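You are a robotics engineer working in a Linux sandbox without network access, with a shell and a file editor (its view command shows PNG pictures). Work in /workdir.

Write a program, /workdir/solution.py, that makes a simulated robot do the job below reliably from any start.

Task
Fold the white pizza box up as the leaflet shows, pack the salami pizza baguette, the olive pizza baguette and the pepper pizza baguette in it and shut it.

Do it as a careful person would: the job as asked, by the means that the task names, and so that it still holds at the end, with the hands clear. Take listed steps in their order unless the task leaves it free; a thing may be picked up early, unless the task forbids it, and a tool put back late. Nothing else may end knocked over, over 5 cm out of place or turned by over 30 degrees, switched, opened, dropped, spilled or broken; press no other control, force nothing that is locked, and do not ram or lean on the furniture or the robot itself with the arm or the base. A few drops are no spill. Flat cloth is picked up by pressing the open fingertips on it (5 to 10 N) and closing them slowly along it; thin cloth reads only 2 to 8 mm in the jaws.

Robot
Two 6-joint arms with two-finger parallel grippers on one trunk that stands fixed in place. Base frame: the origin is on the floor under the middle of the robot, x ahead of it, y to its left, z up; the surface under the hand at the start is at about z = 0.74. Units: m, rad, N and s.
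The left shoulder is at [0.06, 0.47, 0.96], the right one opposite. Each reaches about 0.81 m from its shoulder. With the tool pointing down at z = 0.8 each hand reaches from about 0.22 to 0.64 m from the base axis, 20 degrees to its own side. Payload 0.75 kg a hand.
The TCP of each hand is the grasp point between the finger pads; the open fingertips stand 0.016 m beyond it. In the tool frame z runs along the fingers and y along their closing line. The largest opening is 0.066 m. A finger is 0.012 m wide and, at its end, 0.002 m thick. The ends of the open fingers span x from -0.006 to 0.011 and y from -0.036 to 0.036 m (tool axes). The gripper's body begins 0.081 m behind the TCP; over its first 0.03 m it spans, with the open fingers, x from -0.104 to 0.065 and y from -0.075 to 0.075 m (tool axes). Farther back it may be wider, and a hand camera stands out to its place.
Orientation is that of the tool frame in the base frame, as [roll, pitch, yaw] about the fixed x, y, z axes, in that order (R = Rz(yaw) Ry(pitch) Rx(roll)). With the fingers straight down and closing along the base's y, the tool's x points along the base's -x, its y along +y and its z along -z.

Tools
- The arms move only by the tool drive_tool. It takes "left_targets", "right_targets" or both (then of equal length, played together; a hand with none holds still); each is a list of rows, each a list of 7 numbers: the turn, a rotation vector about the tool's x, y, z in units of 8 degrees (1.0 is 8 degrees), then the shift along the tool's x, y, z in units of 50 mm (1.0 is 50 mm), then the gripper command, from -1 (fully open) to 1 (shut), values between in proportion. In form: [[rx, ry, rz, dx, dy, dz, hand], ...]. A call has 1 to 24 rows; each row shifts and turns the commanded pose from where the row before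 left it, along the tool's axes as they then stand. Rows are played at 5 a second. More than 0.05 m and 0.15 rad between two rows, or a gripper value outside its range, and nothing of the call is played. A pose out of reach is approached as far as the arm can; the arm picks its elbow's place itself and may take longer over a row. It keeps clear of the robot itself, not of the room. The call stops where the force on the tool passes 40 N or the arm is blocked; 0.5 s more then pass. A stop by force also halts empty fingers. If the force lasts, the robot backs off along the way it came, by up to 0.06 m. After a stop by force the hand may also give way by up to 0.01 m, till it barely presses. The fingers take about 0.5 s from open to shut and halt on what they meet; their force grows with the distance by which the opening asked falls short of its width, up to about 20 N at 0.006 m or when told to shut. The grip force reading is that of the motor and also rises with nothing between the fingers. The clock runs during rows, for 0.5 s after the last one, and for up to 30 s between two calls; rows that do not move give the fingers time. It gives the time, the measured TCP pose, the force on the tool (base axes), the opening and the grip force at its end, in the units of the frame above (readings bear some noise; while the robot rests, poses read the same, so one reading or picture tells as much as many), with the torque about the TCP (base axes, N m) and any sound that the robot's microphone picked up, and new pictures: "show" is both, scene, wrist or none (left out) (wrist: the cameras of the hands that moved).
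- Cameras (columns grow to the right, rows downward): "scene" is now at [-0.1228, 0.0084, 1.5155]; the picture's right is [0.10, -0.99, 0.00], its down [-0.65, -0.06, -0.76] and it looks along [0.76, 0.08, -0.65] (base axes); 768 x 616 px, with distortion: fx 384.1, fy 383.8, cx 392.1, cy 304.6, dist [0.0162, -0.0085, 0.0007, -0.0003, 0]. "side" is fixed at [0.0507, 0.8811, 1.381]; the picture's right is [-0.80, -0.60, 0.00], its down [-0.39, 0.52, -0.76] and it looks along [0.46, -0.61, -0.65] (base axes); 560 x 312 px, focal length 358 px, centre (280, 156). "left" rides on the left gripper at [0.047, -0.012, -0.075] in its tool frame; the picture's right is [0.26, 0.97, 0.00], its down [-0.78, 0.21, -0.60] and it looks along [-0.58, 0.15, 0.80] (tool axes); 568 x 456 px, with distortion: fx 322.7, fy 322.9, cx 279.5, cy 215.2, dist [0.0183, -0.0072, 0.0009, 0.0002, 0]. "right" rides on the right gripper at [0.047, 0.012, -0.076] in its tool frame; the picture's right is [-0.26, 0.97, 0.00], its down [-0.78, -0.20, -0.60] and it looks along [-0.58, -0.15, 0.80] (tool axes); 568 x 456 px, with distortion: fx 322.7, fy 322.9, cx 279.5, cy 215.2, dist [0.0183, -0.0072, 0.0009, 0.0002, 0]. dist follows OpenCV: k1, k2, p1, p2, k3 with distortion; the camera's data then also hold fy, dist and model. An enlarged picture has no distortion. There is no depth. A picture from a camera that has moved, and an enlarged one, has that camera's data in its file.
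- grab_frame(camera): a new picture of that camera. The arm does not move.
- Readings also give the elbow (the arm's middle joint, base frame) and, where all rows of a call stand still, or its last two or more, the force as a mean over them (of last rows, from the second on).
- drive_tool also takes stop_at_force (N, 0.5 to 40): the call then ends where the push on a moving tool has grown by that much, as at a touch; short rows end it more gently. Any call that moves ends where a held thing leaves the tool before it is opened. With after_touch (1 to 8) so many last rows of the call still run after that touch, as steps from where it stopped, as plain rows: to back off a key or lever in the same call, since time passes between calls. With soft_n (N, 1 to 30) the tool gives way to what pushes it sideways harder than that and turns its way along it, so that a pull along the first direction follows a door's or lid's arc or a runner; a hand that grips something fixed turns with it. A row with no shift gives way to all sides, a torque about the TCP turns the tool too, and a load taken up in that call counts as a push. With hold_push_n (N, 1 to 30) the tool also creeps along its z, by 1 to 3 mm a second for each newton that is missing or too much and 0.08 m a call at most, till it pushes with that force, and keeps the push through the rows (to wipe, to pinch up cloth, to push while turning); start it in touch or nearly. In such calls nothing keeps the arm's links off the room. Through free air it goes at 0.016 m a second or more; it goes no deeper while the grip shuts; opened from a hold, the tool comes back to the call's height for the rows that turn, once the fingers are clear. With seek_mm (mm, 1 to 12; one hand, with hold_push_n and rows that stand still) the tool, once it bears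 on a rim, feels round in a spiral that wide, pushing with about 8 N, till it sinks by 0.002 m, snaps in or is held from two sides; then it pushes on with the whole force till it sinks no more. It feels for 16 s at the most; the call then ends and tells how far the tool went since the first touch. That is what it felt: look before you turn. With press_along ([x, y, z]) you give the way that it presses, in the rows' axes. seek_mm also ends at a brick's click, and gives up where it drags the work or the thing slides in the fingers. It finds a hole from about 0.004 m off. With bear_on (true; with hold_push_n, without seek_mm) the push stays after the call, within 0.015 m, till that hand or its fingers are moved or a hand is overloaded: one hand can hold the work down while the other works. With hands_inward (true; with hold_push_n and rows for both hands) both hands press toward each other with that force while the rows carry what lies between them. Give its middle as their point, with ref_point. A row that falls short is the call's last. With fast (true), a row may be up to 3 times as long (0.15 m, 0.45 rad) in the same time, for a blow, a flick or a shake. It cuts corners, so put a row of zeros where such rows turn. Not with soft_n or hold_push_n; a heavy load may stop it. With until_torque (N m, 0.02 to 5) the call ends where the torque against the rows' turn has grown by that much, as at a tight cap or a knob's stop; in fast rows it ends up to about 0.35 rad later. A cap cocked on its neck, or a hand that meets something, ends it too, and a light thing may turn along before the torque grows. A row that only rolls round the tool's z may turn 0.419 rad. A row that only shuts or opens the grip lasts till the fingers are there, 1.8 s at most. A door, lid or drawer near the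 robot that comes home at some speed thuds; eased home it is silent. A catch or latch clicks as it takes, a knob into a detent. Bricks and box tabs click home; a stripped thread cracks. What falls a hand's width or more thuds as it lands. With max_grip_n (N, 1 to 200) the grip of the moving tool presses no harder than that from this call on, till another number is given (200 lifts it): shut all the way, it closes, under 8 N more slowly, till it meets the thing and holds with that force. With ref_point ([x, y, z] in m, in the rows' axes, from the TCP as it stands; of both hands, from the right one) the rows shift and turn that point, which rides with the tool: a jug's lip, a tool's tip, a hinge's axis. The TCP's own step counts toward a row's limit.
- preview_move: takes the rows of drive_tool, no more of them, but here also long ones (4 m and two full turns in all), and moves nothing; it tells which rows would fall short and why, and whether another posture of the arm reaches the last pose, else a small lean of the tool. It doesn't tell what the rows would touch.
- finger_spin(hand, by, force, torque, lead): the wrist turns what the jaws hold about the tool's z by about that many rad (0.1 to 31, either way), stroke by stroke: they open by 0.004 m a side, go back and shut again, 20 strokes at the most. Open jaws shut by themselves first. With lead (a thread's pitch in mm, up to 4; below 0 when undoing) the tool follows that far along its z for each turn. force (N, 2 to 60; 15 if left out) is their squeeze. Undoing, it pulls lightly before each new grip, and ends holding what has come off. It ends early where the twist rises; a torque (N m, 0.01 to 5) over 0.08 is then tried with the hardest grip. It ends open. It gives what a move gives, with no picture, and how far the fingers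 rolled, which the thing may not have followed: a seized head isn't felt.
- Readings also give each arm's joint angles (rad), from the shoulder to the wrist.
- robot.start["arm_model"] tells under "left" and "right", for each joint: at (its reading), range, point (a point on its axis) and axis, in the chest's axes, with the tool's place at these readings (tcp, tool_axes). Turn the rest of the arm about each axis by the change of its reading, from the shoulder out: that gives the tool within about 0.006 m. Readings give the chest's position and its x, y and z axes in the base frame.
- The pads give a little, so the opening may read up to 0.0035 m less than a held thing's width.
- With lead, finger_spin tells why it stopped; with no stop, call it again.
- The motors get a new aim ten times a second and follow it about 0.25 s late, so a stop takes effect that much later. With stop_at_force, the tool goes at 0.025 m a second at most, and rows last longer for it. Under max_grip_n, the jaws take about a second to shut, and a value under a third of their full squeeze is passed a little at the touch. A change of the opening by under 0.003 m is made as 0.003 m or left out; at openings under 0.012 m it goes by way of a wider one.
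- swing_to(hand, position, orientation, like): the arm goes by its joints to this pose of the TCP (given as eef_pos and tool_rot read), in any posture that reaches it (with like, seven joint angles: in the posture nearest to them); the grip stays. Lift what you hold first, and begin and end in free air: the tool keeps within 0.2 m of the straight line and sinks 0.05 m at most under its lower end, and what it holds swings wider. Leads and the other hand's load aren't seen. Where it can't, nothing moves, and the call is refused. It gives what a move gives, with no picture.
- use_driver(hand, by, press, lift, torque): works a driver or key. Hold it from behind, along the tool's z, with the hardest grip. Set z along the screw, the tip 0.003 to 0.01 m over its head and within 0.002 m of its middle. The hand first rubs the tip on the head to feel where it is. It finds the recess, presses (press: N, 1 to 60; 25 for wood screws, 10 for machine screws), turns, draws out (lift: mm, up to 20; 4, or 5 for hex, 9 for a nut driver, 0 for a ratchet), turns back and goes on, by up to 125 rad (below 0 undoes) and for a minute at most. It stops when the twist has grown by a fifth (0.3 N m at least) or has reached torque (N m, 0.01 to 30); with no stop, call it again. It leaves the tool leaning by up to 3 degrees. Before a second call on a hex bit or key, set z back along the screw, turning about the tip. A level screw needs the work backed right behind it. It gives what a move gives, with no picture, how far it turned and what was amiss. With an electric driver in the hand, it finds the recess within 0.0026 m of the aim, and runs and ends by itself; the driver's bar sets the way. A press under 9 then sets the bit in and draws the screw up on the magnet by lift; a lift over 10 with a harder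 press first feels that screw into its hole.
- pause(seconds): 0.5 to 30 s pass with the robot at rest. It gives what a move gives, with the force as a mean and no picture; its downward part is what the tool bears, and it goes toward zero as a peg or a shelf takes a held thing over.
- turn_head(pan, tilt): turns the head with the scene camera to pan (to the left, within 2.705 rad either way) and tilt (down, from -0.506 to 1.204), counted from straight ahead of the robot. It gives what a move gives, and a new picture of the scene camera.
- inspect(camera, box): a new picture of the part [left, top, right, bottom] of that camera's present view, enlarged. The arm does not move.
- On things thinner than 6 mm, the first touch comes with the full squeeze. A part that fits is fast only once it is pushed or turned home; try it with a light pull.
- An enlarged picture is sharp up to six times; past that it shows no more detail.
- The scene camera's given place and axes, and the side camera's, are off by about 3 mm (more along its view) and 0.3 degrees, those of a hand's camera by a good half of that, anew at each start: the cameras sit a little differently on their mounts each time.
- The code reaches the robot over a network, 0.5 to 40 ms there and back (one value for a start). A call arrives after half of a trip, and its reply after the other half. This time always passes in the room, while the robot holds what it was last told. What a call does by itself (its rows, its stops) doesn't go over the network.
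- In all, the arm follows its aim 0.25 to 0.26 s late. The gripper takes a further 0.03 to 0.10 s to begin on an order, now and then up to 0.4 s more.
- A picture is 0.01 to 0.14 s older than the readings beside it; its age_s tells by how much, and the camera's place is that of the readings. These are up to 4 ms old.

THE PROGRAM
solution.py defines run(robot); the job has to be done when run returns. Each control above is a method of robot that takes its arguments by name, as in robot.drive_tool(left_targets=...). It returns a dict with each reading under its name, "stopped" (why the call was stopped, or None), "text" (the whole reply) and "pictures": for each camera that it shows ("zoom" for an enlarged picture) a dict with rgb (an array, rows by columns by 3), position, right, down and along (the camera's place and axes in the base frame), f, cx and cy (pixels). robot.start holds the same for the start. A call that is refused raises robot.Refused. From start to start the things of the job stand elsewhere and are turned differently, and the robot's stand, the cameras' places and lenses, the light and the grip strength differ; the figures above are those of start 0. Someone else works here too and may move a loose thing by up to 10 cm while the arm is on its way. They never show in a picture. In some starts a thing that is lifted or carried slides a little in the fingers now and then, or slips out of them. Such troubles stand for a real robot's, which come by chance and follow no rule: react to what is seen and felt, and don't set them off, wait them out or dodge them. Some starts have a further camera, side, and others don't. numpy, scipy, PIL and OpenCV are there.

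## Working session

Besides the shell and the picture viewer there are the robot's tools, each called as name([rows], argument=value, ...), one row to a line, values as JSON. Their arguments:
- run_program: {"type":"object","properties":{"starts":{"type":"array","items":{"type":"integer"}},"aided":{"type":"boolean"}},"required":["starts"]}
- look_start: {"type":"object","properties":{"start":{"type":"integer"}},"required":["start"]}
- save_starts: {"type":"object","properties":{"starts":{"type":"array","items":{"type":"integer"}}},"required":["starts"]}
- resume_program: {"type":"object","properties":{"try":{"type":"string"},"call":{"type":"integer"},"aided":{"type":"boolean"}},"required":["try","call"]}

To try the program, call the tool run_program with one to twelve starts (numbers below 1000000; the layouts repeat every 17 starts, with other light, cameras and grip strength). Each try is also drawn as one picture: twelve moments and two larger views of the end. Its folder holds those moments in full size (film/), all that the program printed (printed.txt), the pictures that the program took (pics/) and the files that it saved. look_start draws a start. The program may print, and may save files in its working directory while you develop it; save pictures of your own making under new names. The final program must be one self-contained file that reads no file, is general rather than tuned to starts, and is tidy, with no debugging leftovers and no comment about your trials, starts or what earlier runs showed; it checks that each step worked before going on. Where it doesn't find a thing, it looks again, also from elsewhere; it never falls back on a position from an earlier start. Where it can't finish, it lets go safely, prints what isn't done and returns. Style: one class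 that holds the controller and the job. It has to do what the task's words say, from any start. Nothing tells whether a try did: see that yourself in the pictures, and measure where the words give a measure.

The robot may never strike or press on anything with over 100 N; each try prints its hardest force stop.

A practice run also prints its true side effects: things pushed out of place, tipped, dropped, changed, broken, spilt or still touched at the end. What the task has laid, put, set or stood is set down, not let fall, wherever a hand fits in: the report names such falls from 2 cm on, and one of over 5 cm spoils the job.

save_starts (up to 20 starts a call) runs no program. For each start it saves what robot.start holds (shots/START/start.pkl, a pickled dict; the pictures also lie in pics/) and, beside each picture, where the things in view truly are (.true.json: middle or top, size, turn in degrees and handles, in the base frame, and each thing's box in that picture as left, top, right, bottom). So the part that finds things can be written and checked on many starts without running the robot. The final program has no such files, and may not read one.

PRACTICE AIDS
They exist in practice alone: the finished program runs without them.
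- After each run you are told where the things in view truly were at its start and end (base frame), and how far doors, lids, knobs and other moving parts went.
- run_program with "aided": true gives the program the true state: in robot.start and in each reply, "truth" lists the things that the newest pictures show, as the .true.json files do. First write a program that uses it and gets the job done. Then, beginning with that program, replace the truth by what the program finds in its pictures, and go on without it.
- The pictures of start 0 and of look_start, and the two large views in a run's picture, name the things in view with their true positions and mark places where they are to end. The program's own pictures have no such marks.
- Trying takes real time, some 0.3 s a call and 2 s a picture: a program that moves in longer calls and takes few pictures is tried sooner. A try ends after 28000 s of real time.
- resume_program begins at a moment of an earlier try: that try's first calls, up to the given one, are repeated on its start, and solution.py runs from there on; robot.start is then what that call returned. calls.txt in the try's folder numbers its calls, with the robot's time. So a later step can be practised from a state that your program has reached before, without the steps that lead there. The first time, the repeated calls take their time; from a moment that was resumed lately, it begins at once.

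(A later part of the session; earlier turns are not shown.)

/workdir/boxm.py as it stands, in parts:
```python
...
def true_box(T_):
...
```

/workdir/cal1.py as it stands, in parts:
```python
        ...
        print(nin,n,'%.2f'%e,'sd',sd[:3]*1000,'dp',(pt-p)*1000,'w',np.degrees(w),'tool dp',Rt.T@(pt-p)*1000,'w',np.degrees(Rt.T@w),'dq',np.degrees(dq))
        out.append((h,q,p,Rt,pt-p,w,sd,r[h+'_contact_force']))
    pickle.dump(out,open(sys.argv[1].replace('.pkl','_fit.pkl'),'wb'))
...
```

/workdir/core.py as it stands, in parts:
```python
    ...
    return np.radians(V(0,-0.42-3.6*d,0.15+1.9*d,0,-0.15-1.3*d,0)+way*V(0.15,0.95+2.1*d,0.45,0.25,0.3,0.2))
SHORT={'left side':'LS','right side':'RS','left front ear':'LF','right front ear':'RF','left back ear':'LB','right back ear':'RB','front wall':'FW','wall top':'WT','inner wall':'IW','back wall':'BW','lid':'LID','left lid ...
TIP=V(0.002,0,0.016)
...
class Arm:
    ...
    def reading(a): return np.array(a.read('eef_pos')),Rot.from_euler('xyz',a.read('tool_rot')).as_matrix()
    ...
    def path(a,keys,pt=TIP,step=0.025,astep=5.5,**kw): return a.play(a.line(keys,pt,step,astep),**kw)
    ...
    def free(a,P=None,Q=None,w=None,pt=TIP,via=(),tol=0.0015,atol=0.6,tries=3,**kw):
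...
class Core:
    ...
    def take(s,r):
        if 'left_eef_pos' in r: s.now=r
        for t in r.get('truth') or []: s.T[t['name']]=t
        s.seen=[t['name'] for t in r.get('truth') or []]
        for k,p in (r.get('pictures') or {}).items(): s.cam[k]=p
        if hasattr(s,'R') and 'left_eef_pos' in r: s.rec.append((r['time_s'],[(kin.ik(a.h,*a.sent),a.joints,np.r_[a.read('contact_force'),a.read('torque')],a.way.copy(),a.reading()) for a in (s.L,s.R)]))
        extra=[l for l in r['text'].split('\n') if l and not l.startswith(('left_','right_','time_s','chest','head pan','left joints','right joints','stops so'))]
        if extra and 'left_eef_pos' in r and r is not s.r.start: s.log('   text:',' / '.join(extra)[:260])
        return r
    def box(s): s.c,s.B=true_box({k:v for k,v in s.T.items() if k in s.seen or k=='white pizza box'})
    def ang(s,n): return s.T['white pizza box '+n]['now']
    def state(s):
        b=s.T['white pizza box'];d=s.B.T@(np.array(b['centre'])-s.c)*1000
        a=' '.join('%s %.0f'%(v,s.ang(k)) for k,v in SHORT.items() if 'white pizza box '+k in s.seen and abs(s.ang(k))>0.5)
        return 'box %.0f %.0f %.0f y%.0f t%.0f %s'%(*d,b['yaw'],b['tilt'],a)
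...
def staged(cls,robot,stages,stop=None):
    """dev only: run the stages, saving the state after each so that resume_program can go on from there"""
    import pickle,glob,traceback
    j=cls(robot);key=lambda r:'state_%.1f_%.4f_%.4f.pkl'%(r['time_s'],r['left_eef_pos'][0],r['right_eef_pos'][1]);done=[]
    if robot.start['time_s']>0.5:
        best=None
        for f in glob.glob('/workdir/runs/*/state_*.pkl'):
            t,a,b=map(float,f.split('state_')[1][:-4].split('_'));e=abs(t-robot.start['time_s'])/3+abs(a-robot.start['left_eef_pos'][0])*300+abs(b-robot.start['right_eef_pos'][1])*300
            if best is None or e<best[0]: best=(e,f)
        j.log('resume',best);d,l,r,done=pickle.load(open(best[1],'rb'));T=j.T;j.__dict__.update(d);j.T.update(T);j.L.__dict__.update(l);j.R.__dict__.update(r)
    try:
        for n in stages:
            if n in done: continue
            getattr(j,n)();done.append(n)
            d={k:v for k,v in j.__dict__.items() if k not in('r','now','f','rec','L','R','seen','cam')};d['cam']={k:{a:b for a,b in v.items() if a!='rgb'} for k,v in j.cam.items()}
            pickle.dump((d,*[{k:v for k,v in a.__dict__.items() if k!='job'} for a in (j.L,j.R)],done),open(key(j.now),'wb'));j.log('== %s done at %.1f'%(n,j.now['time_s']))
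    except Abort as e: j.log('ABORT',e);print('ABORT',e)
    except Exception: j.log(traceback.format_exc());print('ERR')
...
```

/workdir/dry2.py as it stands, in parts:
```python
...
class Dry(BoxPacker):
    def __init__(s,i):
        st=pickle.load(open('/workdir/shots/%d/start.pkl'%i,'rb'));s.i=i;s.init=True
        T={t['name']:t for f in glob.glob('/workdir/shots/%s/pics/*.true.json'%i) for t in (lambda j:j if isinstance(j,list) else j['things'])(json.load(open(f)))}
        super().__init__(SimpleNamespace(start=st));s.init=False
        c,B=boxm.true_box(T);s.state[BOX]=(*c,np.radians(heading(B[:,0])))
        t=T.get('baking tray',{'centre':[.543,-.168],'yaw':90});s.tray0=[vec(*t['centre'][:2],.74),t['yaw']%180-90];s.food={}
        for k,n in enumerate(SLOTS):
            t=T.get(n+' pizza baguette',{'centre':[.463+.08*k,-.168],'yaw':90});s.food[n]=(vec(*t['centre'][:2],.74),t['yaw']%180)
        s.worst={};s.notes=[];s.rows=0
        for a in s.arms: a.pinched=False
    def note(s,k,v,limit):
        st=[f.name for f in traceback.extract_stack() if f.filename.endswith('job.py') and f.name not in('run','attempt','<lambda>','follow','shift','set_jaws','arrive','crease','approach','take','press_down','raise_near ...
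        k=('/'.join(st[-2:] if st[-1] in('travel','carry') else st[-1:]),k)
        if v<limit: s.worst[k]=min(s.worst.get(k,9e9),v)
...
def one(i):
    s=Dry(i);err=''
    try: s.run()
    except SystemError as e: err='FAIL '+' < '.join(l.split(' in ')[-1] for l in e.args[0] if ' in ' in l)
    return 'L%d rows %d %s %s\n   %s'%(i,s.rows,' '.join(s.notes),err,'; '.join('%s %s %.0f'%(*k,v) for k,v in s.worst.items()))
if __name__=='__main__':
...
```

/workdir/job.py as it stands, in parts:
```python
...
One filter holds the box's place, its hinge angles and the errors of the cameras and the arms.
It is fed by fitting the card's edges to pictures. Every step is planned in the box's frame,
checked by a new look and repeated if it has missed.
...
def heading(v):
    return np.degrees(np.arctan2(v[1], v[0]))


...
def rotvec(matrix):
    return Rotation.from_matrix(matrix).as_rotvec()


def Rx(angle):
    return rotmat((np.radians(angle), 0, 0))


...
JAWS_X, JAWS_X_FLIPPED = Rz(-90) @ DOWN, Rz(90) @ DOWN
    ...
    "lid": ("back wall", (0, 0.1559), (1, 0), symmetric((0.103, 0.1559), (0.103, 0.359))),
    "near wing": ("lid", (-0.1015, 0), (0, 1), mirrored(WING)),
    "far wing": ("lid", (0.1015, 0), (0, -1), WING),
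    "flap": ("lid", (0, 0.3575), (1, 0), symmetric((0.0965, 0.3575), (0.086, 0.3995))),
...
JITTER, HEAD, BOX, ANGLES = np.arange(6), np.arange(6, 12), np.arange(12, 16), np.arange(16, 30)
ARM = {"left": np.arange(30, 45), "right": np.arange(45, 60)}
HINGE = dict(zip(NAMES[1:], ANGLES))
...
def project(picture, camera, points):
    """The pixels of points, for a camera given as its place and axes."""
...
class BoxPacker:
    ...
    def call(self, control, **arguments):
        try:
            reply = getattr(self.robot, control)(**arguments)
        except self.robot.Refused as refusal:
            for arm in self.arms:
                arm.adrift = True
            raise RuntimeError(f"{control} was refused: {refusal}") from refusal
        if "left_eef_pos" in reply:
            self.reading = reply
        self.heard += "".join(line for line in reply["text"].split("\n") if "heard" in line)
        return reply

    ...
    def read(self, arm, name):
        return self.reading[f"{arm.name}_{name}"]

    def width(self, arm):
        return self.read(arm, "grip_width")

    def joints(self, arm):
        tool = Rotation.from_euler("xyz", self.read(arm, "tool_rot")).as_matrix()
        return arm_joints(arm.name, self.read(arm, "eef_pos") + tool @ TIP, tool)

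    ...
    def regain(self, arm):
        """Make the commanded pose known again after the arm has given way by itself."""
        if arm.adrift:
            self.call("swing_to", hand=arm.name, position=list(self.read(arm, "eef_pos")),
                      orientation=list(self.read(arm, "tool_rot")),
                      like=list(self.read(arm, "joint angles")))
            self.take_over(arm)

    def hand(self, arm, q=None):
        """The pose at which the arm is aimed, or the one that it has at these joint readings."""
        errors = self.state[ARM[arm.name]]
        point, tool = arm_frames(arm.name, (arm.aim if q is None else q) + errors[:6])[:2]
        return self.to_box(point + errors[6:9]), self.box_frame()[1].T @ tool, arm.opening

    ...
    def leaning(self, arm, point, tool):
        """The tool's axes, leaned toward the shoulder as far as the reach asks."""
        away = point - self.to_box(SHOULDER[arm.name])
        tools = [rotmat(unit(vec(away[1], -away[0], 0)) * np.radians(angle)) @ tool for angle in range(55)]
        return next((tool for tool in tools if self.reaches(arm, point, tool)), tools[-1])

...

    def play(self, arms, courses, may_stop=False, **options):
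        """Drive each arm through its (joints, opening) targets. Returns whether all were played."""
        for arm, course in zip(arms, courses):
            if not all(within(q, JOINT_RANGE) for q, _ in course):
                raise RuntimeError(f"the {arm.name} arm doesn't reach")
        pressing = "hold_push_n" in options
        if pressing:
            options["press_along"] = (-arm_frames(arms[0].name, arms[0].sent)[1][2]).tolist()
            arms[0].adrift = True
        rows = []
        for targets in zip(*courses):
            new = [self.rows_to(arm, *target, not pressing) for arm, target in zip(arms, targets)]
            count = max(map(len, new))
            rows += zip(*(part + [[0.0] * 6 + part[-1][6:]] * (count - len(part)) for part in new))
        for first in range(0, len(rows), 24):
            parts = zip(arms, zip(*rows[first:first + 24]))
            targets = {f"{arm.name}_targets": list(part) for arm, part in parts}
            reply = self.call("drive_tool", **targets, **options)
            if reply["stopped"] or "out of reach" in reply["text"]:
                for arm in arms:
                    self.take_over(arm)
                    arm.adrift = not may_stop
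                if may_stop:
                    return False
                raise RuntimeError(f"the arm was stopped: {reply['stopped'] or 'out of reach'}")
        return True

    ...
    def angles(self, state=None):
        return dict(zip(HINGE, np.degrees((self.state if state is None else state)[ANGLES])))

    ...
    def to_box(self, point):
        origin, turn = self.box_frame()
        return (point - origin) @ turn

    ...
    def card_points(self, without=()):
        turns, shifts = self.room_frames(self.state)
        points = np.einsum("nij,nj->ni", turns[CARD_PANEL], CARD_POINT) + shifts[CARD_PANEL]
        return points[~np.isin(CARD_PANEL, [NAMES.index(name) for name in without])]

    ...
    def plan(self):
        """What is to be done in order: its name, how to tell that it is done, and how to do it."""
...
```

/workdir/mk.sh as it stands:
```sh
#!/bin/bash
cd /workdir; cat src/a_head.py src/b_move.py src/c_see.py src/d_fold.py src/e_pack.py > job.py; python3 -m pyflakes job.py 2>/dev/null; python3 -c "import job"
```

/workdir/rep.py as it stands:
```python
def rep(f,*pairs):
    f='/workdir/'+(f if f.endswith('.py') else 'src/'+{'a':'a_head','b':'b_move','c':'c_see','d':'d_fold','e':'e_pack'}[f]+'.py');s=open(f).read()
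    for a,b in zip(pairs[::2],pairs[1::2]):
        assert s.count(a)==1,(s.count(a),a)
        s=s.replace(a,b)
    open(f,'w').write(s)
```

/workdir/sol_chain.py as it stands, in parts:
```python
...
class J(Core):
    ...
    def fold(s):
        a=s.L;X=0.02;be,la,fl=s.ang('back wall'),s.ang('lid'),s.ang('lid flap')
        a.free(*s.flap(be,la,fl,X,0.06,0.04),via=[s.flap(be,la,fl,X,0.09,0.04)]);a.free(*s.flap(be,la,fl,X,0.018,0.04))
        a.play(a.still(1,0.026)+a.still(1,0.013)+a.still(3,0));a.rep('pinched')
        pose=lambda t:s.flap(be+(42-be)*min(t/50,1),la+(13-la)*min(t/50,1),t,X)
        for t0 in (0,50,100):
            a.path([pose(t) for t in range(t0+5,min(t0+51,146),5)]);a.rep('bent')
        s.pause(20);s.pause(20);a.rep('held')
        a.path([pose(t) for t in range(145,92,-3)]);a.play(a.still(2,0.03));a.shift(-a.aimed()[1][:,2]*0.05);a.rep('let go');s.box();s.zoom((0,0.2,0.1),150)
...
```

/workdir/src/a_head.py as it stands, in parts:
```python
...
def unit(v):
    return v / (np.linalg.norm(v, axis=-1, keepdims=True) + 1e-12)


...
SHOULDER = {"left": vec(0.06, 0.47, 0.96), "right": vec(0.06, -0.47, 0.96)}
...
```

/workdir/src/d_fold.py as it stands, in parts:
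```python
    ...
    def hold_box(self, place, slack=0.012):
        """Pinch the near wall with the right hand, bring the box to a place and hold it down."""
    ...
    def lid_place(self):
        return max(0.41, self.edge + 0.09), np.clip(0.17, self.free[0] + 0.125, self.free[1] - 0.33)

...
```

```bash
cd /workdir && cp solution.py old_collect.py && cat > wrap.py <<'EOF'
"""dev wrapper round job.py: logs against the truth, checkpoints for resume_program"""
import json,glob,pickle,traceback,time,os
from job import *
import job,boxm
np.set_printoptions(precision=1,suppress=True,linewidth=190)
CFG=json.load(open('/workdir/dev.json'))
TN=lambda h:'white pizza box '+h.replace('near wing','left lid wing').replace('far wing','right lid wing').replace('near','left').replace('far','right').replace('flap','lid flap')
SH=dict(zip(HINGE,'NS FS NB FB NF FF FW WT IW BW LID NW FWi FL'.split()))
TRACE='''survey drag_blank start_near_side start_far_side crease_side restore_blank fold_back_ear fold_front_ear fold_ears raise_front lock_front hold_box release_box raise_lid
fold_wing fold_flap arrange drag_tray grasp_baguette pack shut_lid push_lid back_off approach pinch carry crease let_go press_down park regain find_box'''.split()
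def short(a):
    if isinstance(a,SimpleNamespace): return getattr(a,'name','view')
    if isinstance(a,(str,int)): return str(a)
    if isinstance(a,float): return '%.3g'%a
    if isinstance(a,tuple) and len(a)==3 and isinstance(a[0],np.ndarray): return str((a[0]*1000).round())
    if isinstance(a,(tuple,np.ndarray)) and len(a) in(2,3) and np.isscalar(a[0]): return str((np.array(a)*1000).round())
    return ''
class Dev(BoxPacker):
    def __init__(s,robot):
        s.f=open('log.txt','w');s.n=0;s.T={};s.depth=0;s.rec=[];s.first=0;s.adepth=0
        super().__init__(robot);s.see(robot.start) if 0 else s.note(robot.start)
    def log(s,*a): print('%4d %5.0f'%(s.n,s.reading['time_s']),' '*s.depth,*a,file=s.f,flush=True)
    def note(s,r):
        if r.get('truth'):
            s.now={t['name']:t for t in r['truth']};s.T.update(s.now)
    def call(s,control,**k):
        s.n+=1
        try: r=super().call(control,**k)
        except RuntimeError: s.n-=CFG.get('refused_uncounted',0);raise
        s.note(r)
        extra=[l for l in r['text'].split('\n') if l and not l.startswith(('left_','right_','time_s','chest','head pan','left joints','right joints','stops so'))]
        if control in('drive_tool','swing_to') and (extra or r.get('stopped')): s.log('  text:',r.get('stopped'),str(extra)[:300])
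        return r
    def play(s,arms,courses,*a,**k):
        try: return super().play(arms,courses,*a,**k)
        finally:
            for arm in arms:
                p,R,_=s.hand(arm,s.joints(arm));P,Q,w=s.hand(arm)
                s.log('  .',arm.name[0],'%d'%len(courses[0]),'at',(p*1000).round(1),'off',((p-P)*1000).round(1),'%.1f°'%np.degrees(np.linalg.norm(rotvec(R.T@Q))),'w %.1f/%.0f'%(s.width(arm)*1000,w*1000),'F',np.array(s.read(arm,'contact_force')).round(),' '.join(x for x in k if x!='may_stop'))
            if CFG.get('film') and any(f.name in CFG['film'] for f in traceback.extract_stack()) and traceback.extract_stack()[-2].name!='travel':
                s.call('inspect',camera='scene',box=s.dbox());s.log('   film',s.truth_line())
    def dbox(s):
        sc=s.scene;cam=np.array(sc['position']),np.array([sc['right'],sc['down'],sc['along']]).T
        px=project(sc,cam,s.card_points());return np.clip([px.min(0)-25,px.max(0)+25],0,(768,616)).astype(int).ravel().tolist()
    def true_state(s):
        if 'white pizza box' not in getattr(s,'now',{}): return None
        c,B=boxm.true_box(s.now);return np.r_[c,np.radians(heading(B[:,0]))],{h:s.now[TN(h)]['now'] for h in HINGE if TN(h) in s.now}
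    def truth_line(s):
        t=s.true_state()
        if not t: return ''
        return 'true box %s %.1f '%((t[0][:2]*1000).round(),np.degrees(t[0][3]))+' '.join('%s%.0f'%(SH[h],a) for h,a in t[1].items() if abs(a)>2)
    def refine(s,*a):
        r=super().refine(*a);s.share=r[2];return r
    def keep(s,kind,view,*args):
        s.rec.append(dict(kind=kind,n=s.n,pic={k:v for k,v in view.picture.items() if k!='rgb'},arm=view.arm and view.arm.name,reading={k:v for k,v in s.reading.items() if k not in('pictures','truth')},state=s.state.copy(),doubt=s.doubt.copy(),unseen=set(s.unseen),args=args,truth=s.true_state(),things=getattr(s,'now',None),aims=[(a.aim.copy(),a.opening) for a in s.arms]))
    def fit_box(s,view,*a):
        s.keep('box',view,*a);t0=time.process_time();before=s.state[BOX].copy();ok=super().fit_box(view,*a);t=s.true_state();A=s.angles();bad=False
        line='LOOK %s %.2f (%.1fs) box %s %.1f'%('ok' if ok else 'FAIL',s.share,time.process_time()-t0,(s.state[BOX[:2]]*1000).round(),np.degrees(s.state[BOX[3]]))
        if t:
            e=s.state[BOX]-t[0];line+=' err %s %.1f |'%((e[:2]*1000).round(1),np.degrees(e[3]))
            line+=' '.join('%s %.0f/%s%s'%(SH[h],A[h],'%.0f'%t[1][h] if h in t[1] else '?','!!' if abs(A[h]-t[1].get(h,A[h]))>7 else '') for h in HINGE if abs(A[h])>3 or abs(t[1].get(h,0))>3)
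            if CFG.get('oracle') and (ok or a[0]>0.03):
                for h,v in t[1].items():
                    if abs(A[h]-v)>7: s.state[HINGE[h]]=np.radians(v)
                if np.hypot(*e[:2])>0.006 or abs(e[3])>0.03: s.state[BOX]=t[0];line+=' BOX!!'
                ok=True
        else: line+=' |'+' '.join('%s %.0f'%(SH[h],A[h]) for h in HINGE if abs(A[h])>3)
        s.log(line,'unseen %s'%[SH[h] for h in s.unseen] if s.unseen else '');return ok
    def fit_hand(s,view):
        s.keep('hand',view);t0=time.process_time();q=s.joints(view.arm);p=s.hand(view.arm,q)[0];ok=super().fit_hand(view)
        s.log('HAND %s %s %.2f (%.1fs) tip moved %s'%(view.arm.name,'ok' if ok else 'FAIL',s.share,time.process_time()-t0,((s.hand(view.arm,q)[0]-p)*1000).round(1)),'joints',np.degrees(s.state[ARM[view.arm.name][:6]]).round(1),'base',(s.state[ARM[view.arm.name][6:9]]*1000).round(1));return ok
    def make_view(s,*a): s.view=super().make_view(*a);return s.view
    def measure_table(s,view): s.keep('table',view);super().measure_table(view);s.log('TABLE edge %.3f free %s'%(s.edge,np.round(s.free,3).tolist()))
    def find_food(s):
        food=super().find_food();s.keep('food',s.view,s.free,s.tray);out=[]
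        for k,v in [*food.items(),('tray',s.tray)]:
            t=getattr(s,'now',{}).get('baking tray' if k=='tray' else k+' pizza baguette')
            if v: out.append('%s %s %.0f'%(k,(v[0][:2]*1000).round(),v[1])+(' err %s %.0f'%(((v[0][:2]-t['centre'][:2])*1000).round(),(v[1]-t['yaw']+45)%90-45) if t else ''))
        s.log('FOOD',' | '.join(out));return food
    def sight_baguette(s,view,p,y,*a):
        s.keep('sight',view,p,y);r=super().sight_baguette(view,p,y,*a);s.log('SIGHT moved',((r[0]-p)*1000).round(1),r[1]-y);return r
    def attempt(s,aim,done,step):
        names=[p[0] for p in s.plan()];top=s.adepth==0;k=names.index(aim) if top else -1
        if top and k<s.first: return
        if top and k>CFG.get('until',99): raise SystemExit
        if top and k>s.first: s.checkpoint(k)
        s.adepth+=1;s.log('==' if top else '--',k,aim)
        def logged():
            try: step()
            except RuntimeError as e: s.log('MISS',e,'<',' < '.join(f.name for f in traceback.extract_tb(e.__traceback__)[::-1] if f.name not in('traced','logged','<lambda>')));raise
        try: super().attempt(aim,done,logged)
        finally: s.adepth-=1
    def back_off(s):
        s.misses=getattr(s,'misses',0)+1
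        if s.misses>CFG.get('misses',99):
            s.call('inspect',camera='scene',box=s.dbox());s.log('   film',s.truth_line());raise SystemExit
        super().back_off()
    def checkpoint(s,k):
        s.call('pause',seconds=0.5);r=s.reading
        d={n:v for n,v in s.__dict__.items() if n not in('robot','f','reading','rec','view','misses')};d['first']=k
        pickle.dump(d,open('ck_%.1f_%.4f_%.4f.pkl'%(r['time_s'],r['left_eef_pos'][0],r['right_eef_pos'][1]),'wb'));s.log('CHECKPOINT',k,'call',s.n)
    def resume(s):
        r=s.reading;key=lambda f:(lambda t,a,b:abs(t-r['time_s'])/3+abs(a-r['left_eef_pos'][0])*300+abs(b-r['right_eef_pos'][1])*300)(*map(float,f.split('ck_')[1][:-4].split('_')))
        f=min(glob.glob('/workdir/runs/*/ck_*.pkl'),key=key);s.__dict__.update(pickle.load(open(f,'rb')));s.log('resume',f,key(f))
def tracer(name):
    def traced(s,*a,**k):
        s.log(name,*[x for x in map(short,a) if x]);s.depth+=1
        try: return getattr(base,name)(s,*a,**k)
        finally: s.depth-=1
    return traced
base=Dev
Dev=type('Dev',(base,),{n:tracer(n) for n in TRACE if hasattr(base,n) and n not in('regain','park')})
def run(robot):
    if robot.start['time_s']>0.5: robot.start.setdefault('pictures',{}).setdefault('scene',None)
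    s=Dev(robot)
    try:
        if robot.start['time_s']>0.5: s.resume()
        s.run()
    except SystemExit: print('dev stop at call',s.n)
    except Exception: s.log(traceback.format_exc());print('CRASH',traceback.format_exc()[-300:])
    pickle.dump(s.rec,open('rec.pkl','wb'))
EOF
cat > solution.py <<'EOF'
import sys; sys.path.insert(0,'/workdir')
from wrap import run
EOF
cp solution.py dev_solution.py
echo '{"until":3,"oracle":true,"misses":1}' > dev.json
python3 - <<'EOF'
from rep import rep
rep('d','''            tool = self.leaning(arm, point - (0, 0, 0.02), Rx(-27) @ JAWS_X_FLIPPED)''','''            tool = self.leaning(arm, point - (0, 0, 0.02), Rx(-27) @ JAWS_X_FLIPPED)''')
EOF
./mk.sh; python3 -c "import wrap"; python3 dry2.py 12 14
```

```text
Trying to shut the lid: the left arm finds no free way.
Trying to fold the ears in: the left arm finds no free way.
L12 rows 1193 [423.  95.] [402.  95.] 
   from [-28. -14. 104.   0.  90.   0.] gap 190 to [ 42.  70.  21.  24.  60. 123.] gap 36 room 80 FAIL approach < travel < travel
   
L14 rows 2783 [423. 178.] [402. 178.] [402. 178.] [410.  13.] [410. 170.] [378.  10.] r10 r0 r10 [418. 170.] 
   from [-28. -14. 104.   0.  90.   0.] gap 190 to [-28.  33. 121.  72.  82. -68.] gap -2 room -2 FAIL approach < travel < travel
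   lock_front hands 7; fold_wing l q2 -1
```

```bash
cd /workdir && python3 - <<'EOF'
from rep import rep
rep('d','''            tool = self.leaning(arm, point - (0, 0, 0.02), Rx(-27) @ JAWS_X_FLIPPED)''','''            farthest = point + 0.02 * unit(point - self.to_box(SHOULDER[arm.name]))
            tool = self.leaning(arm, farthest, Rx(-27) @ JAWS_X_FLIPPED)''')
rep('e','''        self.hold_box((self.edge + 0.125, self.lid_place()[1]))''','''        self.hold_box((self.edge + 0.125, np.clip(self.free[1] - 0.45, self.free[0] + 0.125, self.lid_place()[1])))''')
EOF
./mk.sh; python3 dry2.py 12 14
```

```text
The box is folded, packed and shut.
The box is folded, packed and shut.
L12 rows 3062 [423.  95.] [402.  95.] [375.  95.] [410. -70.] [410. 170.] [378. -73.] r0 r0 r0 [418.  55.] 
   lock_front/travel hands 20; lock_front hands 3; park/travel hands 5; lock_front l q1 2; fold_wing l q2 -1; shut_lid hands 12; push_lid hands 14
L14 rows 2945 [423. 178.] [402. 178.] [402. 178.] [410.  13.] [410. 170.] [378.  10.] r10 r0 r10 [418. 138.] 
   lock_front hands 7; fold_wing l q2 -1; shut_lid hands 12; push_lid hands 14
```

run_program(starts=[2,12,10,7], aided=true)

```text
start 2: the program ran to its end; ended at 403 s after 173 calls; force stops 0; side effects: none; picture: runs/062_start2/film.png
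truly, at the start (base frame, m): white pizza box middle [0.461, 0.281, 0.741], turned -3.0 degrees; salami pizza baguette middle [0.536, -0.107, 0.754], turned 87.0 degrees; white pizza box inside top [0.461, 0.283, 0.743], turned -3.0 degrees; olive pizza baguette middle [0.456, -0.097, 0.754], turned 85.0 degrees; pepper pizza baguette middle [0.377, -0.086, 0.754], turned 83.0 degrees; white pizza box left side middle [0.33, 0.287, 0.741], turned to 0.0 degrees (shut 90.0, open 0.0); white pizza box front wall middle [0.455, 0.15, 0.741], turned to -0.0 degrees (shut 90.0, open 0.0); white pizza box left front ear middle [0.324, 0.155, 0.741], turned to -0.0 degrees (shut 90.0, open 0.0); white pizza box wall top middle [0.454, 0.122, 0.741], turned to -0.0 degrees (shut 90.0, open 0.0); white pizza box left back ear middle [0.336, 0.418, 0.741], turned to 0.0 degrees (shut 90.0, open 0.0); white pizza box back wall middle [0.467, 0.412, 0.741], turned to 0.0 degrees (shut 90.0, open 0.0); baking tray middle [0.456, -0.097, 0.746], turned 85.0 degrees; white pizza box inner wall middle [0.453, 0.095, 0.741], turned to 0.0 degrees (shut 90.0, open 0.0); white pizza box right side middle [0.592, 0.275, 0.741], turned to 0.0 degrees (shut 90.0, open 0.0); white pizza box right front ear middle [0.586, 0.143, 0.741], turned to -0.0 degrees (shut 90.0, open 0.0); white pizza box right back ear middle [0.598, 0.406, 0.741], turned to 0.0 degrees (shut 90.0, open 0.0)
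truly, at the end (base frame, m): white pizza box middle [0.408, 0.246, 0.741], turned -2.0 degrees; salami pizza baguette middle [0.536, -0.107, 0.754], turned 87.0 degrees; white pizza box inside top [0.408, 0.248, 0.743], turned -2.0 degrees; olive pizza baguette middle [0.456, -0.097, 0.754], turned 85.0 degrees; pepper pizza baguette middle [0.377, -0.086, 0.754], turned 83.0 degrees; white pizza box left lid wing middle [0.293, 0.51, 0.742], turned to 0.0 degrees (shut 90.0, open 0.0); white pizza box lid flap middle [0.418, 0.625, 0.742], turned to -0.0 degrees (shut 90.0, open 0.0); white pizza box lid middle [0.415, 0.503, 0.742], turned to -0.5 degrees (shut 90.0, open 0.0); white pizza box left back ear middle [0.302, 0.38, 0.766], turned to -0.1 degrees (shut 90.0, open 0.0); blue t-shirt middle [0.49, -0.395, 0.779], its own corners (two of the hem, then the upper outer ends) [[0.409, -0.39, 0.746], [0.485, -0.372, 0.745], [0.506, -0.493, 0.745], [0.429, -0.322, 0.747]], the middle of its top edge [0.582, -0.448, 0.746], 17% lying open; white tub middle [0.481, -0.405, 0.777], turned -90.0 degrees; white pizza box right lid wing middle [0.536, 0.503, 0.742], turned to 1.3 degrees (shut 90.0, open 0.0); white pizza box back wall middle [0.411, 0.377, 0.742], turned to 0.4 degrees (shut 90.0, open 0.0); green shorts middle [0.477, 0.867, 0.777], its own corners (two of the hem, then the upper outer ends) [[0.425, 0.876, 0.745], [0.43, 0.759, 0.745], [0.538, 0.744, 0.747], [0.565, 0.894, 0.747]], the middle of its top edge [0.493, 0.789, 0.745], 18% lying open; red tub middle [0.476, 0.858, 0.777], turned -90.0 degrees; white pizza box right back ear middle [0.524, 0.373, 0.766], turned to -10.7 degrees (shut 90.0, open 0.0)
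truly, parts that move: white pizza box left side turns from 90 (shut) to 0 (open) degrees: 0 at the start, 0 to 142.3 on the way, 84.4 at the end; white pizza box front wall turns from 90 (shut) to 0 (open) degrees: -0 at the start, -0 to 0.2 on the way, 0.1 at the end; white pizza box left front ear turns from 90 (shut) to 0 (open) degrees: -0 at the start, -13.5 to 2.1 on the way, -0.2 at the end; white pizza box wall top turns from 90 (shut) to 0 (open) degrees: -0 at the start, -0 to -0 on the way, -0 at the end; white pizza box left back ear turns from 90 (shut) to 0 (open) degrees: 0 at the start, -13.8 to 0.3 on the way, -0.1 at the end; white pizza box back wall turns from 90 (shut) to 0 (open) degrees: 0 at the start, -0.1 to 12.9 on the way, 0.4 at the end; white pizza box inner wall turns from 90 (shut) to 0 (open) degrees: 0 at the start, 0 to 0 on the way, -0 at the end; white pizza box right side turns from 90 (shut) to 0 (open) degrees: 0 at the start, 0 to 145.6 on the way, 86.9 at the end
dev stop at call 173

start 12: the program ran to its end; ended at 149 s after 82 calls; force stops 0; side effects: none; picture: runs/062_start12/film.png
truly, at the start (base frame, m): white pizza box middle [0.452, 0.034, 0.741], turned -3.0 degrees; salami pizza baguette middle [0.438, -0.314, 0.754], turned -82.0 degrees; white pizza box inside top [0.452, 0.035, 0.743], turned -3.0 degrees; olive pizza baguette middle [0.518, -0.308, 0.754], turned -84.0 degrees; pepper pizza baguette middle [0.598, -0.303, 0.754], turned -86.0 degrees; white pizza box inner wall middle [0.442, -0.153, 0.741], turned to 0.0 degrees (shut 90.0, open 0.0); white pizza box wall top middle [0.443, -0.125, 0.741], turned to -0.0 degrees (shut 90.0, open 0.0); white pizza box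 left front ear middle [0.314, -0.092, 0.741], turned to -0.0 degrees (shut 90.0, open 0.0); white pizza box left side middle [0.321, 0.041, 0.741], turned to 0.0 degrees (shut 90.0, open 0.0); white pizza box front wall middle [0.445, -0.098, 0.741], turned to -0.0 degrees (shut 90.0, open 0.0); baking tray middle [0.518, -0.308, 0.746], turned -84.0 degrees; white pizza box left back ear middle [0.328, 0.171, 0.741], turned to 0.0 degrees (shut 90.0, open 0.0); white pizza box back wall middle [0.459, 0.165, 0.741], turned to -0.0 degrees (shut 90.0, open 0.0); white pizza box right front ear middle [0.575, -0.106, 0.741], turned to -0.0 degrees (shut 90.0, open 0.0); white pizza box left lid wing middle [0.345, 0.3, 0.741], turned to 0.0 degrees (shut 90.0, open 0.0); white pizza box right side middle [0.583, 0.026, 0.741], turned to 0.0 degrees (shut 90.0, open 0.0)
truly, at the end (base frame, m): white pizza box middle [0.425, 0.076, 0.742], turned -2.0 degrees; salami pizza baguette middle [0.438, -0.314, 0.754], turned -82.0 degrees; white pizza box inside top [0.425, 0.078, 0.743], turned -2.0 degrees; olive pizza baguette middle [0.518, -0.308, 0.754], turned -84.0 degrees; pepper pizza baguette middle [0.598, -0.303, 0.754], turned -86.0 degrees; white pizza box left side middle [0.294, 0.081, 0.742], turned to 0.3 degrees (shut 90.0, open 0.0); white pizza box left back ear middle [0.299, 0.211, 0.742], turned to 0.3 degrees (shut 90.0, open 0.0); white pizza box back wall middle [0.43, 0.207, 0.742], turned to -0.0 degrees (shut 90.0, open 0.0); white pizza box left front ear middle [0.289, -0.052, 0.742], turned to 0.0 degrees (shut 90.0, open 0.0); white pizza box left lid wing middle [0.313, 0.341, 0.742], turned to 0.0 degrees (shut 90.0, open 0.0); white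 pizza box front wall middle [0.42, -0.055, 0.742], turned to -0.0 degrees (shut 90.0, open 0.0); white pizza box lid middle [0.435, 0.333, 0.741], turned to 0.0 degrees (shut 90.0, open 0.0); white pizza box wall top middle [0.419, -0.083, 0.741], turned to 0.0 degrees (shut 90.0, open 0.0); white pizza box right side middle [0.556, 0.071, 0.742], turned to 0.3 degrees (shut 90.0, open 0.0); white pizza box right back ear middle [0.561, 0.201, 0.742], turned to 0.2 degrees (shut 90.0, open 0.0); white pizza box inner wall middle [0.417, -0.111, 0.741], turned to 0.0 degrees (shut 90.0, open 0.0)
truly, parts that move: white pizza box inner wall turns from 90 (shut) to 0 (open) degrees: 0 at the start, 0 to 0 on the way, 0 at the end; white pizza box wall top turns from 90 (shut) to 0 (open) degrees: -0 at the start, -0 to -0 on the way, 0 at the end; white pizza box left front ear turns from 90 (shut) to 0 (open) degrees: -0 at the start, -0 to -0 on the way, 0 at the end; white pizza box left side turns from 90 (shut) to 0 (open) degrees: 0 at the start, 0 to 0.3 on the way, 0.3 at the end; white pizza box front wall turns from 90 (shut) to 0 (open) degrees: -0 at the start, -0 to -0 on the way, -0 at the end; white pizza box left back ear turns from 90 (shut) to 0 (open) degrees: 0 at the start, 0 to 0.3 on the way, 0.3 at the end; white pizza box back wall turns from 90 (shut) to 0 (open) degrees: -0 at the start, -0 to -0 on the way, -0 at the end; white pizza box right front ear turns from 90 (shut) to 0 (open) degrees: -0 at the start, -0 to -0 on the way, -0 at the end
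Trying to raise the near side wall: the arm was stopped: out of reach.
Trying to raise the near side wall: the arm was stopped: out of reach.
dev stop at call 82

start 10: the program ran to its end; ended at 309 s after 141 calls; force stops 0; side effects: none; picture: runs/062_start10/film.png
truly, at the start (base frame, m): white pizza box middle [0.466, 0.331, 0.741], turned -5.0 degrees; salami pizza baguette middle [0.556, -0.006, 0.754], turned 103.0 degrees; white pizza box inside top [0.466, 0.333, 0.743], turned -5.0 degrees; olive pizza baguette middle [0.477, -0.018, 0.754], turned 101.0 degrees; pepper pizza baguette middle [0.398, -0.029, 0.754], turned 99.0 degrees; white pizza box left side middle [0.335, 0.341, 0.741], turned to 0.0 degrees (shut 90.0, open 0.0); white pizza box left front ear middle [0.325, 0.209, 0.741], turned to -0.0 degrees (shut 90.0, open 0.0); white pizza box front wall middle [0.456, 0.2, 0.741], turned to -0.0 degrees (shut 90.0, open 0.0); white pizza box wall top middle [0.453, 0.172, 0.741], turned to -0.0 degrees (shut 90.0, open 0.0); white pizza box inner wall middle [0.451, 0.145, 0.741], turned to 0.0 degrees (shut 90.0, open 0.0); white pizza box left back ear middle [0.346, 0.472, 0.741], turned to 0.0 degrees (shut 90.0, open 0.0); white pizza box back wall middle [0.476, 0.462, 0.741], turned to -0.0 degrees (shut 90.0, open 0.0); white pizza box right side middle [0.597, 0.32, 0.741], turned to 0.0 degrees (shut 90.0, open 0.0); baking tray middle [0.477, -0.018, 0.746], turned 101.0 degrees; white pizza box right front ear middle [0.586, 0.188, 0.741], turned to -0.0 degrees (shut 90.0, open 0.0); white pizza box right back ear middle [0.607, 0.451, 0.741], turned to 0.0 degrees (shut 90.0, open 0.0)
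truly, at the end (base frame, m): white pizza box middle [0.414, 0.328, 0.742], turned -1.0 degrees; salami pizza baguette middle [0.556, -0.006, 0.754], turned 103.0 degrees; white pizza box inside top [0.414, 0.33, 0.743], turned -1.0 degrees; olive pizza baguette middle [0.477, -0.018, 0.754], turned 101.0 degrees; pepper pizza baguette middle [0.398, -0.029, 0.754], turned 99.0 degrees; white pizza box left lid wing middle [0.297, 0.591, 0.742], turned to 0.2 degrees (shut 90.0, open 0.0); white pizza box left back ear middle [0.307, 0.461, 0.766], turned to -1.1 degrees (shut 90.0, open 0.0); white pizza box lid middle [0.418, 0.585, 0.741], turned to 0.0 degrees (shut 90.0, open 0.0); white pizza box lid flap middle [0.42, 0.707, 0.742], turned to 0.0 degrees (shut 90.0, open 0.0); white pizza box back wall middle [0.416, 0.459, 0.742], turned to -0.0 degrees (shut 90.0, open 0.0); white pizza box right lid wing middle [0.54, 0.587, 0.742], turned to 1.3 degrees (shut 90.0, open 0.0); white pizza box right back ear middle [0.525, 0.457, 0.766], turned to -1.1 degrees (shut 90.0, open 0.0); white pizza box left side middle [0.305, 0.33, 0.766], turned to 84.5 degrees (shut 90.0, open 0.0); blue t-shirt middle [0.49, -0.295, 0.779], its own corners (two of the hem, then the upper outer ends) [[0.409, -0.29, 0.746], [0.485, -0.272, 0.745], [0.506, -0.393, 0.745], [0.429, -0.222, 0.747]], the middle of its top edge [0.582, -0.348, 0.746], 17% lying open
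truly, parts that move: white pizza box left side turns from 90 (shut) to 0 (open) degrees: 0 at the start, 0 to 141.6 on the way, 84.5 at the end; white pizza box left front ear turns from 90 (shut) to 0 (open) degrees: -0 at the start, -12 to 0.6 on the way, -1.1 at the end; white pizza box front wall turns from 90 (shut) to 0 (open) degrees: -0 at the start, -0 to 0.3 on the way, -0 at the end; white pizza box wall top turns from 90 (shut) to 0 (open) degrees: -0 at the start, -0 to -0 on the way, 0 at the end; white pizza box inner wall turns from 90 (shut) to 0 (open) degrees: 0 at the start, 0 to 0 on the way, -0 at the end; white pizza box left back ear turns from 90 (shut) to 0 (open) degrees: 0 at the start, -12.3 to 0.3 on the way, -1.1 at the end; white pizza box back wall turns from 90 (shut) to 0 (open) degrees: -0 at the start, -0.4 to 13 on the way, -0 at the end; white pizza box right side turns from 90 (shut) to 0 (open) degrees: 0 at the start, 0 to 142.4 on the way, 85 at the end
dev stop at call 141

start 7: the program ran to its end; ended at 242 s after 155 calls; force stops 0; side effects: none; picture: runs/062_start7/film.png
truly, at the start (base frame, m): white pizza box middle [0.522, 0.278, 0.741], turned -16.0 degrees; salami pizza baguette middle [0.427, -0.048, 0.754], turned -94.0 degrees; white pizza box inside top [0.522, 0.279, 0.743], turned -16.0 degrees; olive pizza baguette middle [0.507, -0.059, 0.754], turned -96.0 degrees; pepper pizza baguette middle [0.586, -0.07, 0.754], turned -98.0 degrees; white pizza box left side middle [0.396, 0.313, 0.741], turned to 0.0 degrees (shut 90.0, open 0.0); baking tray middle [0.507, -0.059, 0.746], turned -96.0 degrees; white pizza box left front ear middle [0.36, 0.186, 0.741], turned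 to -0.0 degrees (shut 90.0, open 0.0); white pizza box left back ear middle [0.431, 0.439, 0.741], turned to 0.0 degrees (shut 90.0, open 0.0); white pizza box front wall middle [0.486, 0.151, 0.741], turned to -0.0 degrees (shut 90.0, open 0.0); white pizza box back wall middle [0.558, 0.404, 0.741], turned to -0.0 degrees (shut 90.0, open 0.0); white pizza box wall top middle [0.479, 0.125, 0.741], turned to -0.0 degrees (shut 90.0, open 0.0); white pizza box inner wall middle [0.471, 0.098, 0.741], turned to 0.0 degrees (shut 90.0, open 0.0); white pizza box right side middle [0.648, 0.242, 0.741], turned to 0.0 degrees (shut 90.0, open 0.0); blue t-shirt middle [0.54, -0.345, 0.779], its own corners (two of the hem, then the upper outer ends) [[0.459, -0.34, 0.746], [0.535, -0.322, 0.745], [0.556, -0.443, 0.745], [0.479, -0.272, 0.747]], the middle of its top edge [0.632, -0.398, 0.746], 17% lying open; white tub middle [0.531, -0.355, 0.777], turned -90.0 degrees
truly, at the end (base frame, m): white pizza box middle [0.451, 0.282, 0.741], turned -13.0 degrees; salami pizza baguette middle [0.427, -0.048, 0.754], turned -94.0 degrees; white pizza box inside top [0.452, 0.284, 0.743], turned -13.0 degrees; olive pizza baguette middle [0.507, -0.059, 0.754], turned -96.0 degrees; pepper pizza baguette middle [0.586, -0.07, 0.754], turned -98.0 degrees; white pizza box left lid wing middle [0.39, 0.563, 0.742], turned to 0.1 degrees (shut 90.0, open 0.0); white pizza box left back ear middle [0.352, 0.438, 0.742], turned to 0.1 degrees (shut 90.0, open 0.0); white pizza box lid middle [0.507, 0.533, 0.742], turned to -0.0 degrees (shut 90.0, open 0.0); white pizza box lid flap middle [0.534, 0.652, 0.741], turned to 0.0 degrees (shut 90.0, open 0.0); white pizza box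 back wall middle [0.48, 0.41, 0.742], turned to 0.0 degrees (shut 90.0, open 0.0); white pizza box left side middle [0.323, 0.311, 0.742], turned to 0.1 degrees (shut 90.0, open 0.0); blue t-shirt middle [0.54, -0.345, 0.779], its own corners (two of the hem, then the upper outer ends) [[0.459, -0.34, 0.746], [0.535, -0.322, 0.745], [0.556, -0.443, 0.745], [0.479, -0.272, 0.747]], the middle of its top edge [0.632, -0.398, 0.746], 17% lying open
truly, parts that move: white pizza box left side turns from 90 (shut) to 0 (open) degrees: 0 at the start, 0 to 0.1 on the way, 0.1 at the end; white pizza box left front ear turns from 90 (shut) to 0 (open) degrees: -0 at the start, -0 to -0 on the way, -0 at the end; white pizza box left back ear turns from 90 (shut) to 0 (open) degrees: 0 at the start, 0 to 0.1 on the way, 0.1 at the end; white pizza box front wall turns from 90 (shut) to 0 (open) degrees: -0 at the start, -0 to -0 on the way, 0 at the end; white pizza box back wall turns from 90 (shut) to 0 (open) degrees: -0 at the start, -0 to -0 on the way, 0 at the end; white pizza box wall top turns from 90 (shut) to 0 (open) degrees: -0 at the start, -0 to -0 on the way, 0 at the end; white pizza box inner wall turns from 90 (shut) to 0 (open) degrees: 0 at the start, 0 to 0 on the way, 0 at the end; white pizza box right side turns from 90 (shut) to 0 (open) degrees: 0 at the start, 0 to 0.1 on the way, 0.1 at the end
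Trying to raise the near side wall: could not square the blank to the table's edge.
Trying to raise the near side wall: could not square the blank to the table's edge.
dev stop at call 155
```

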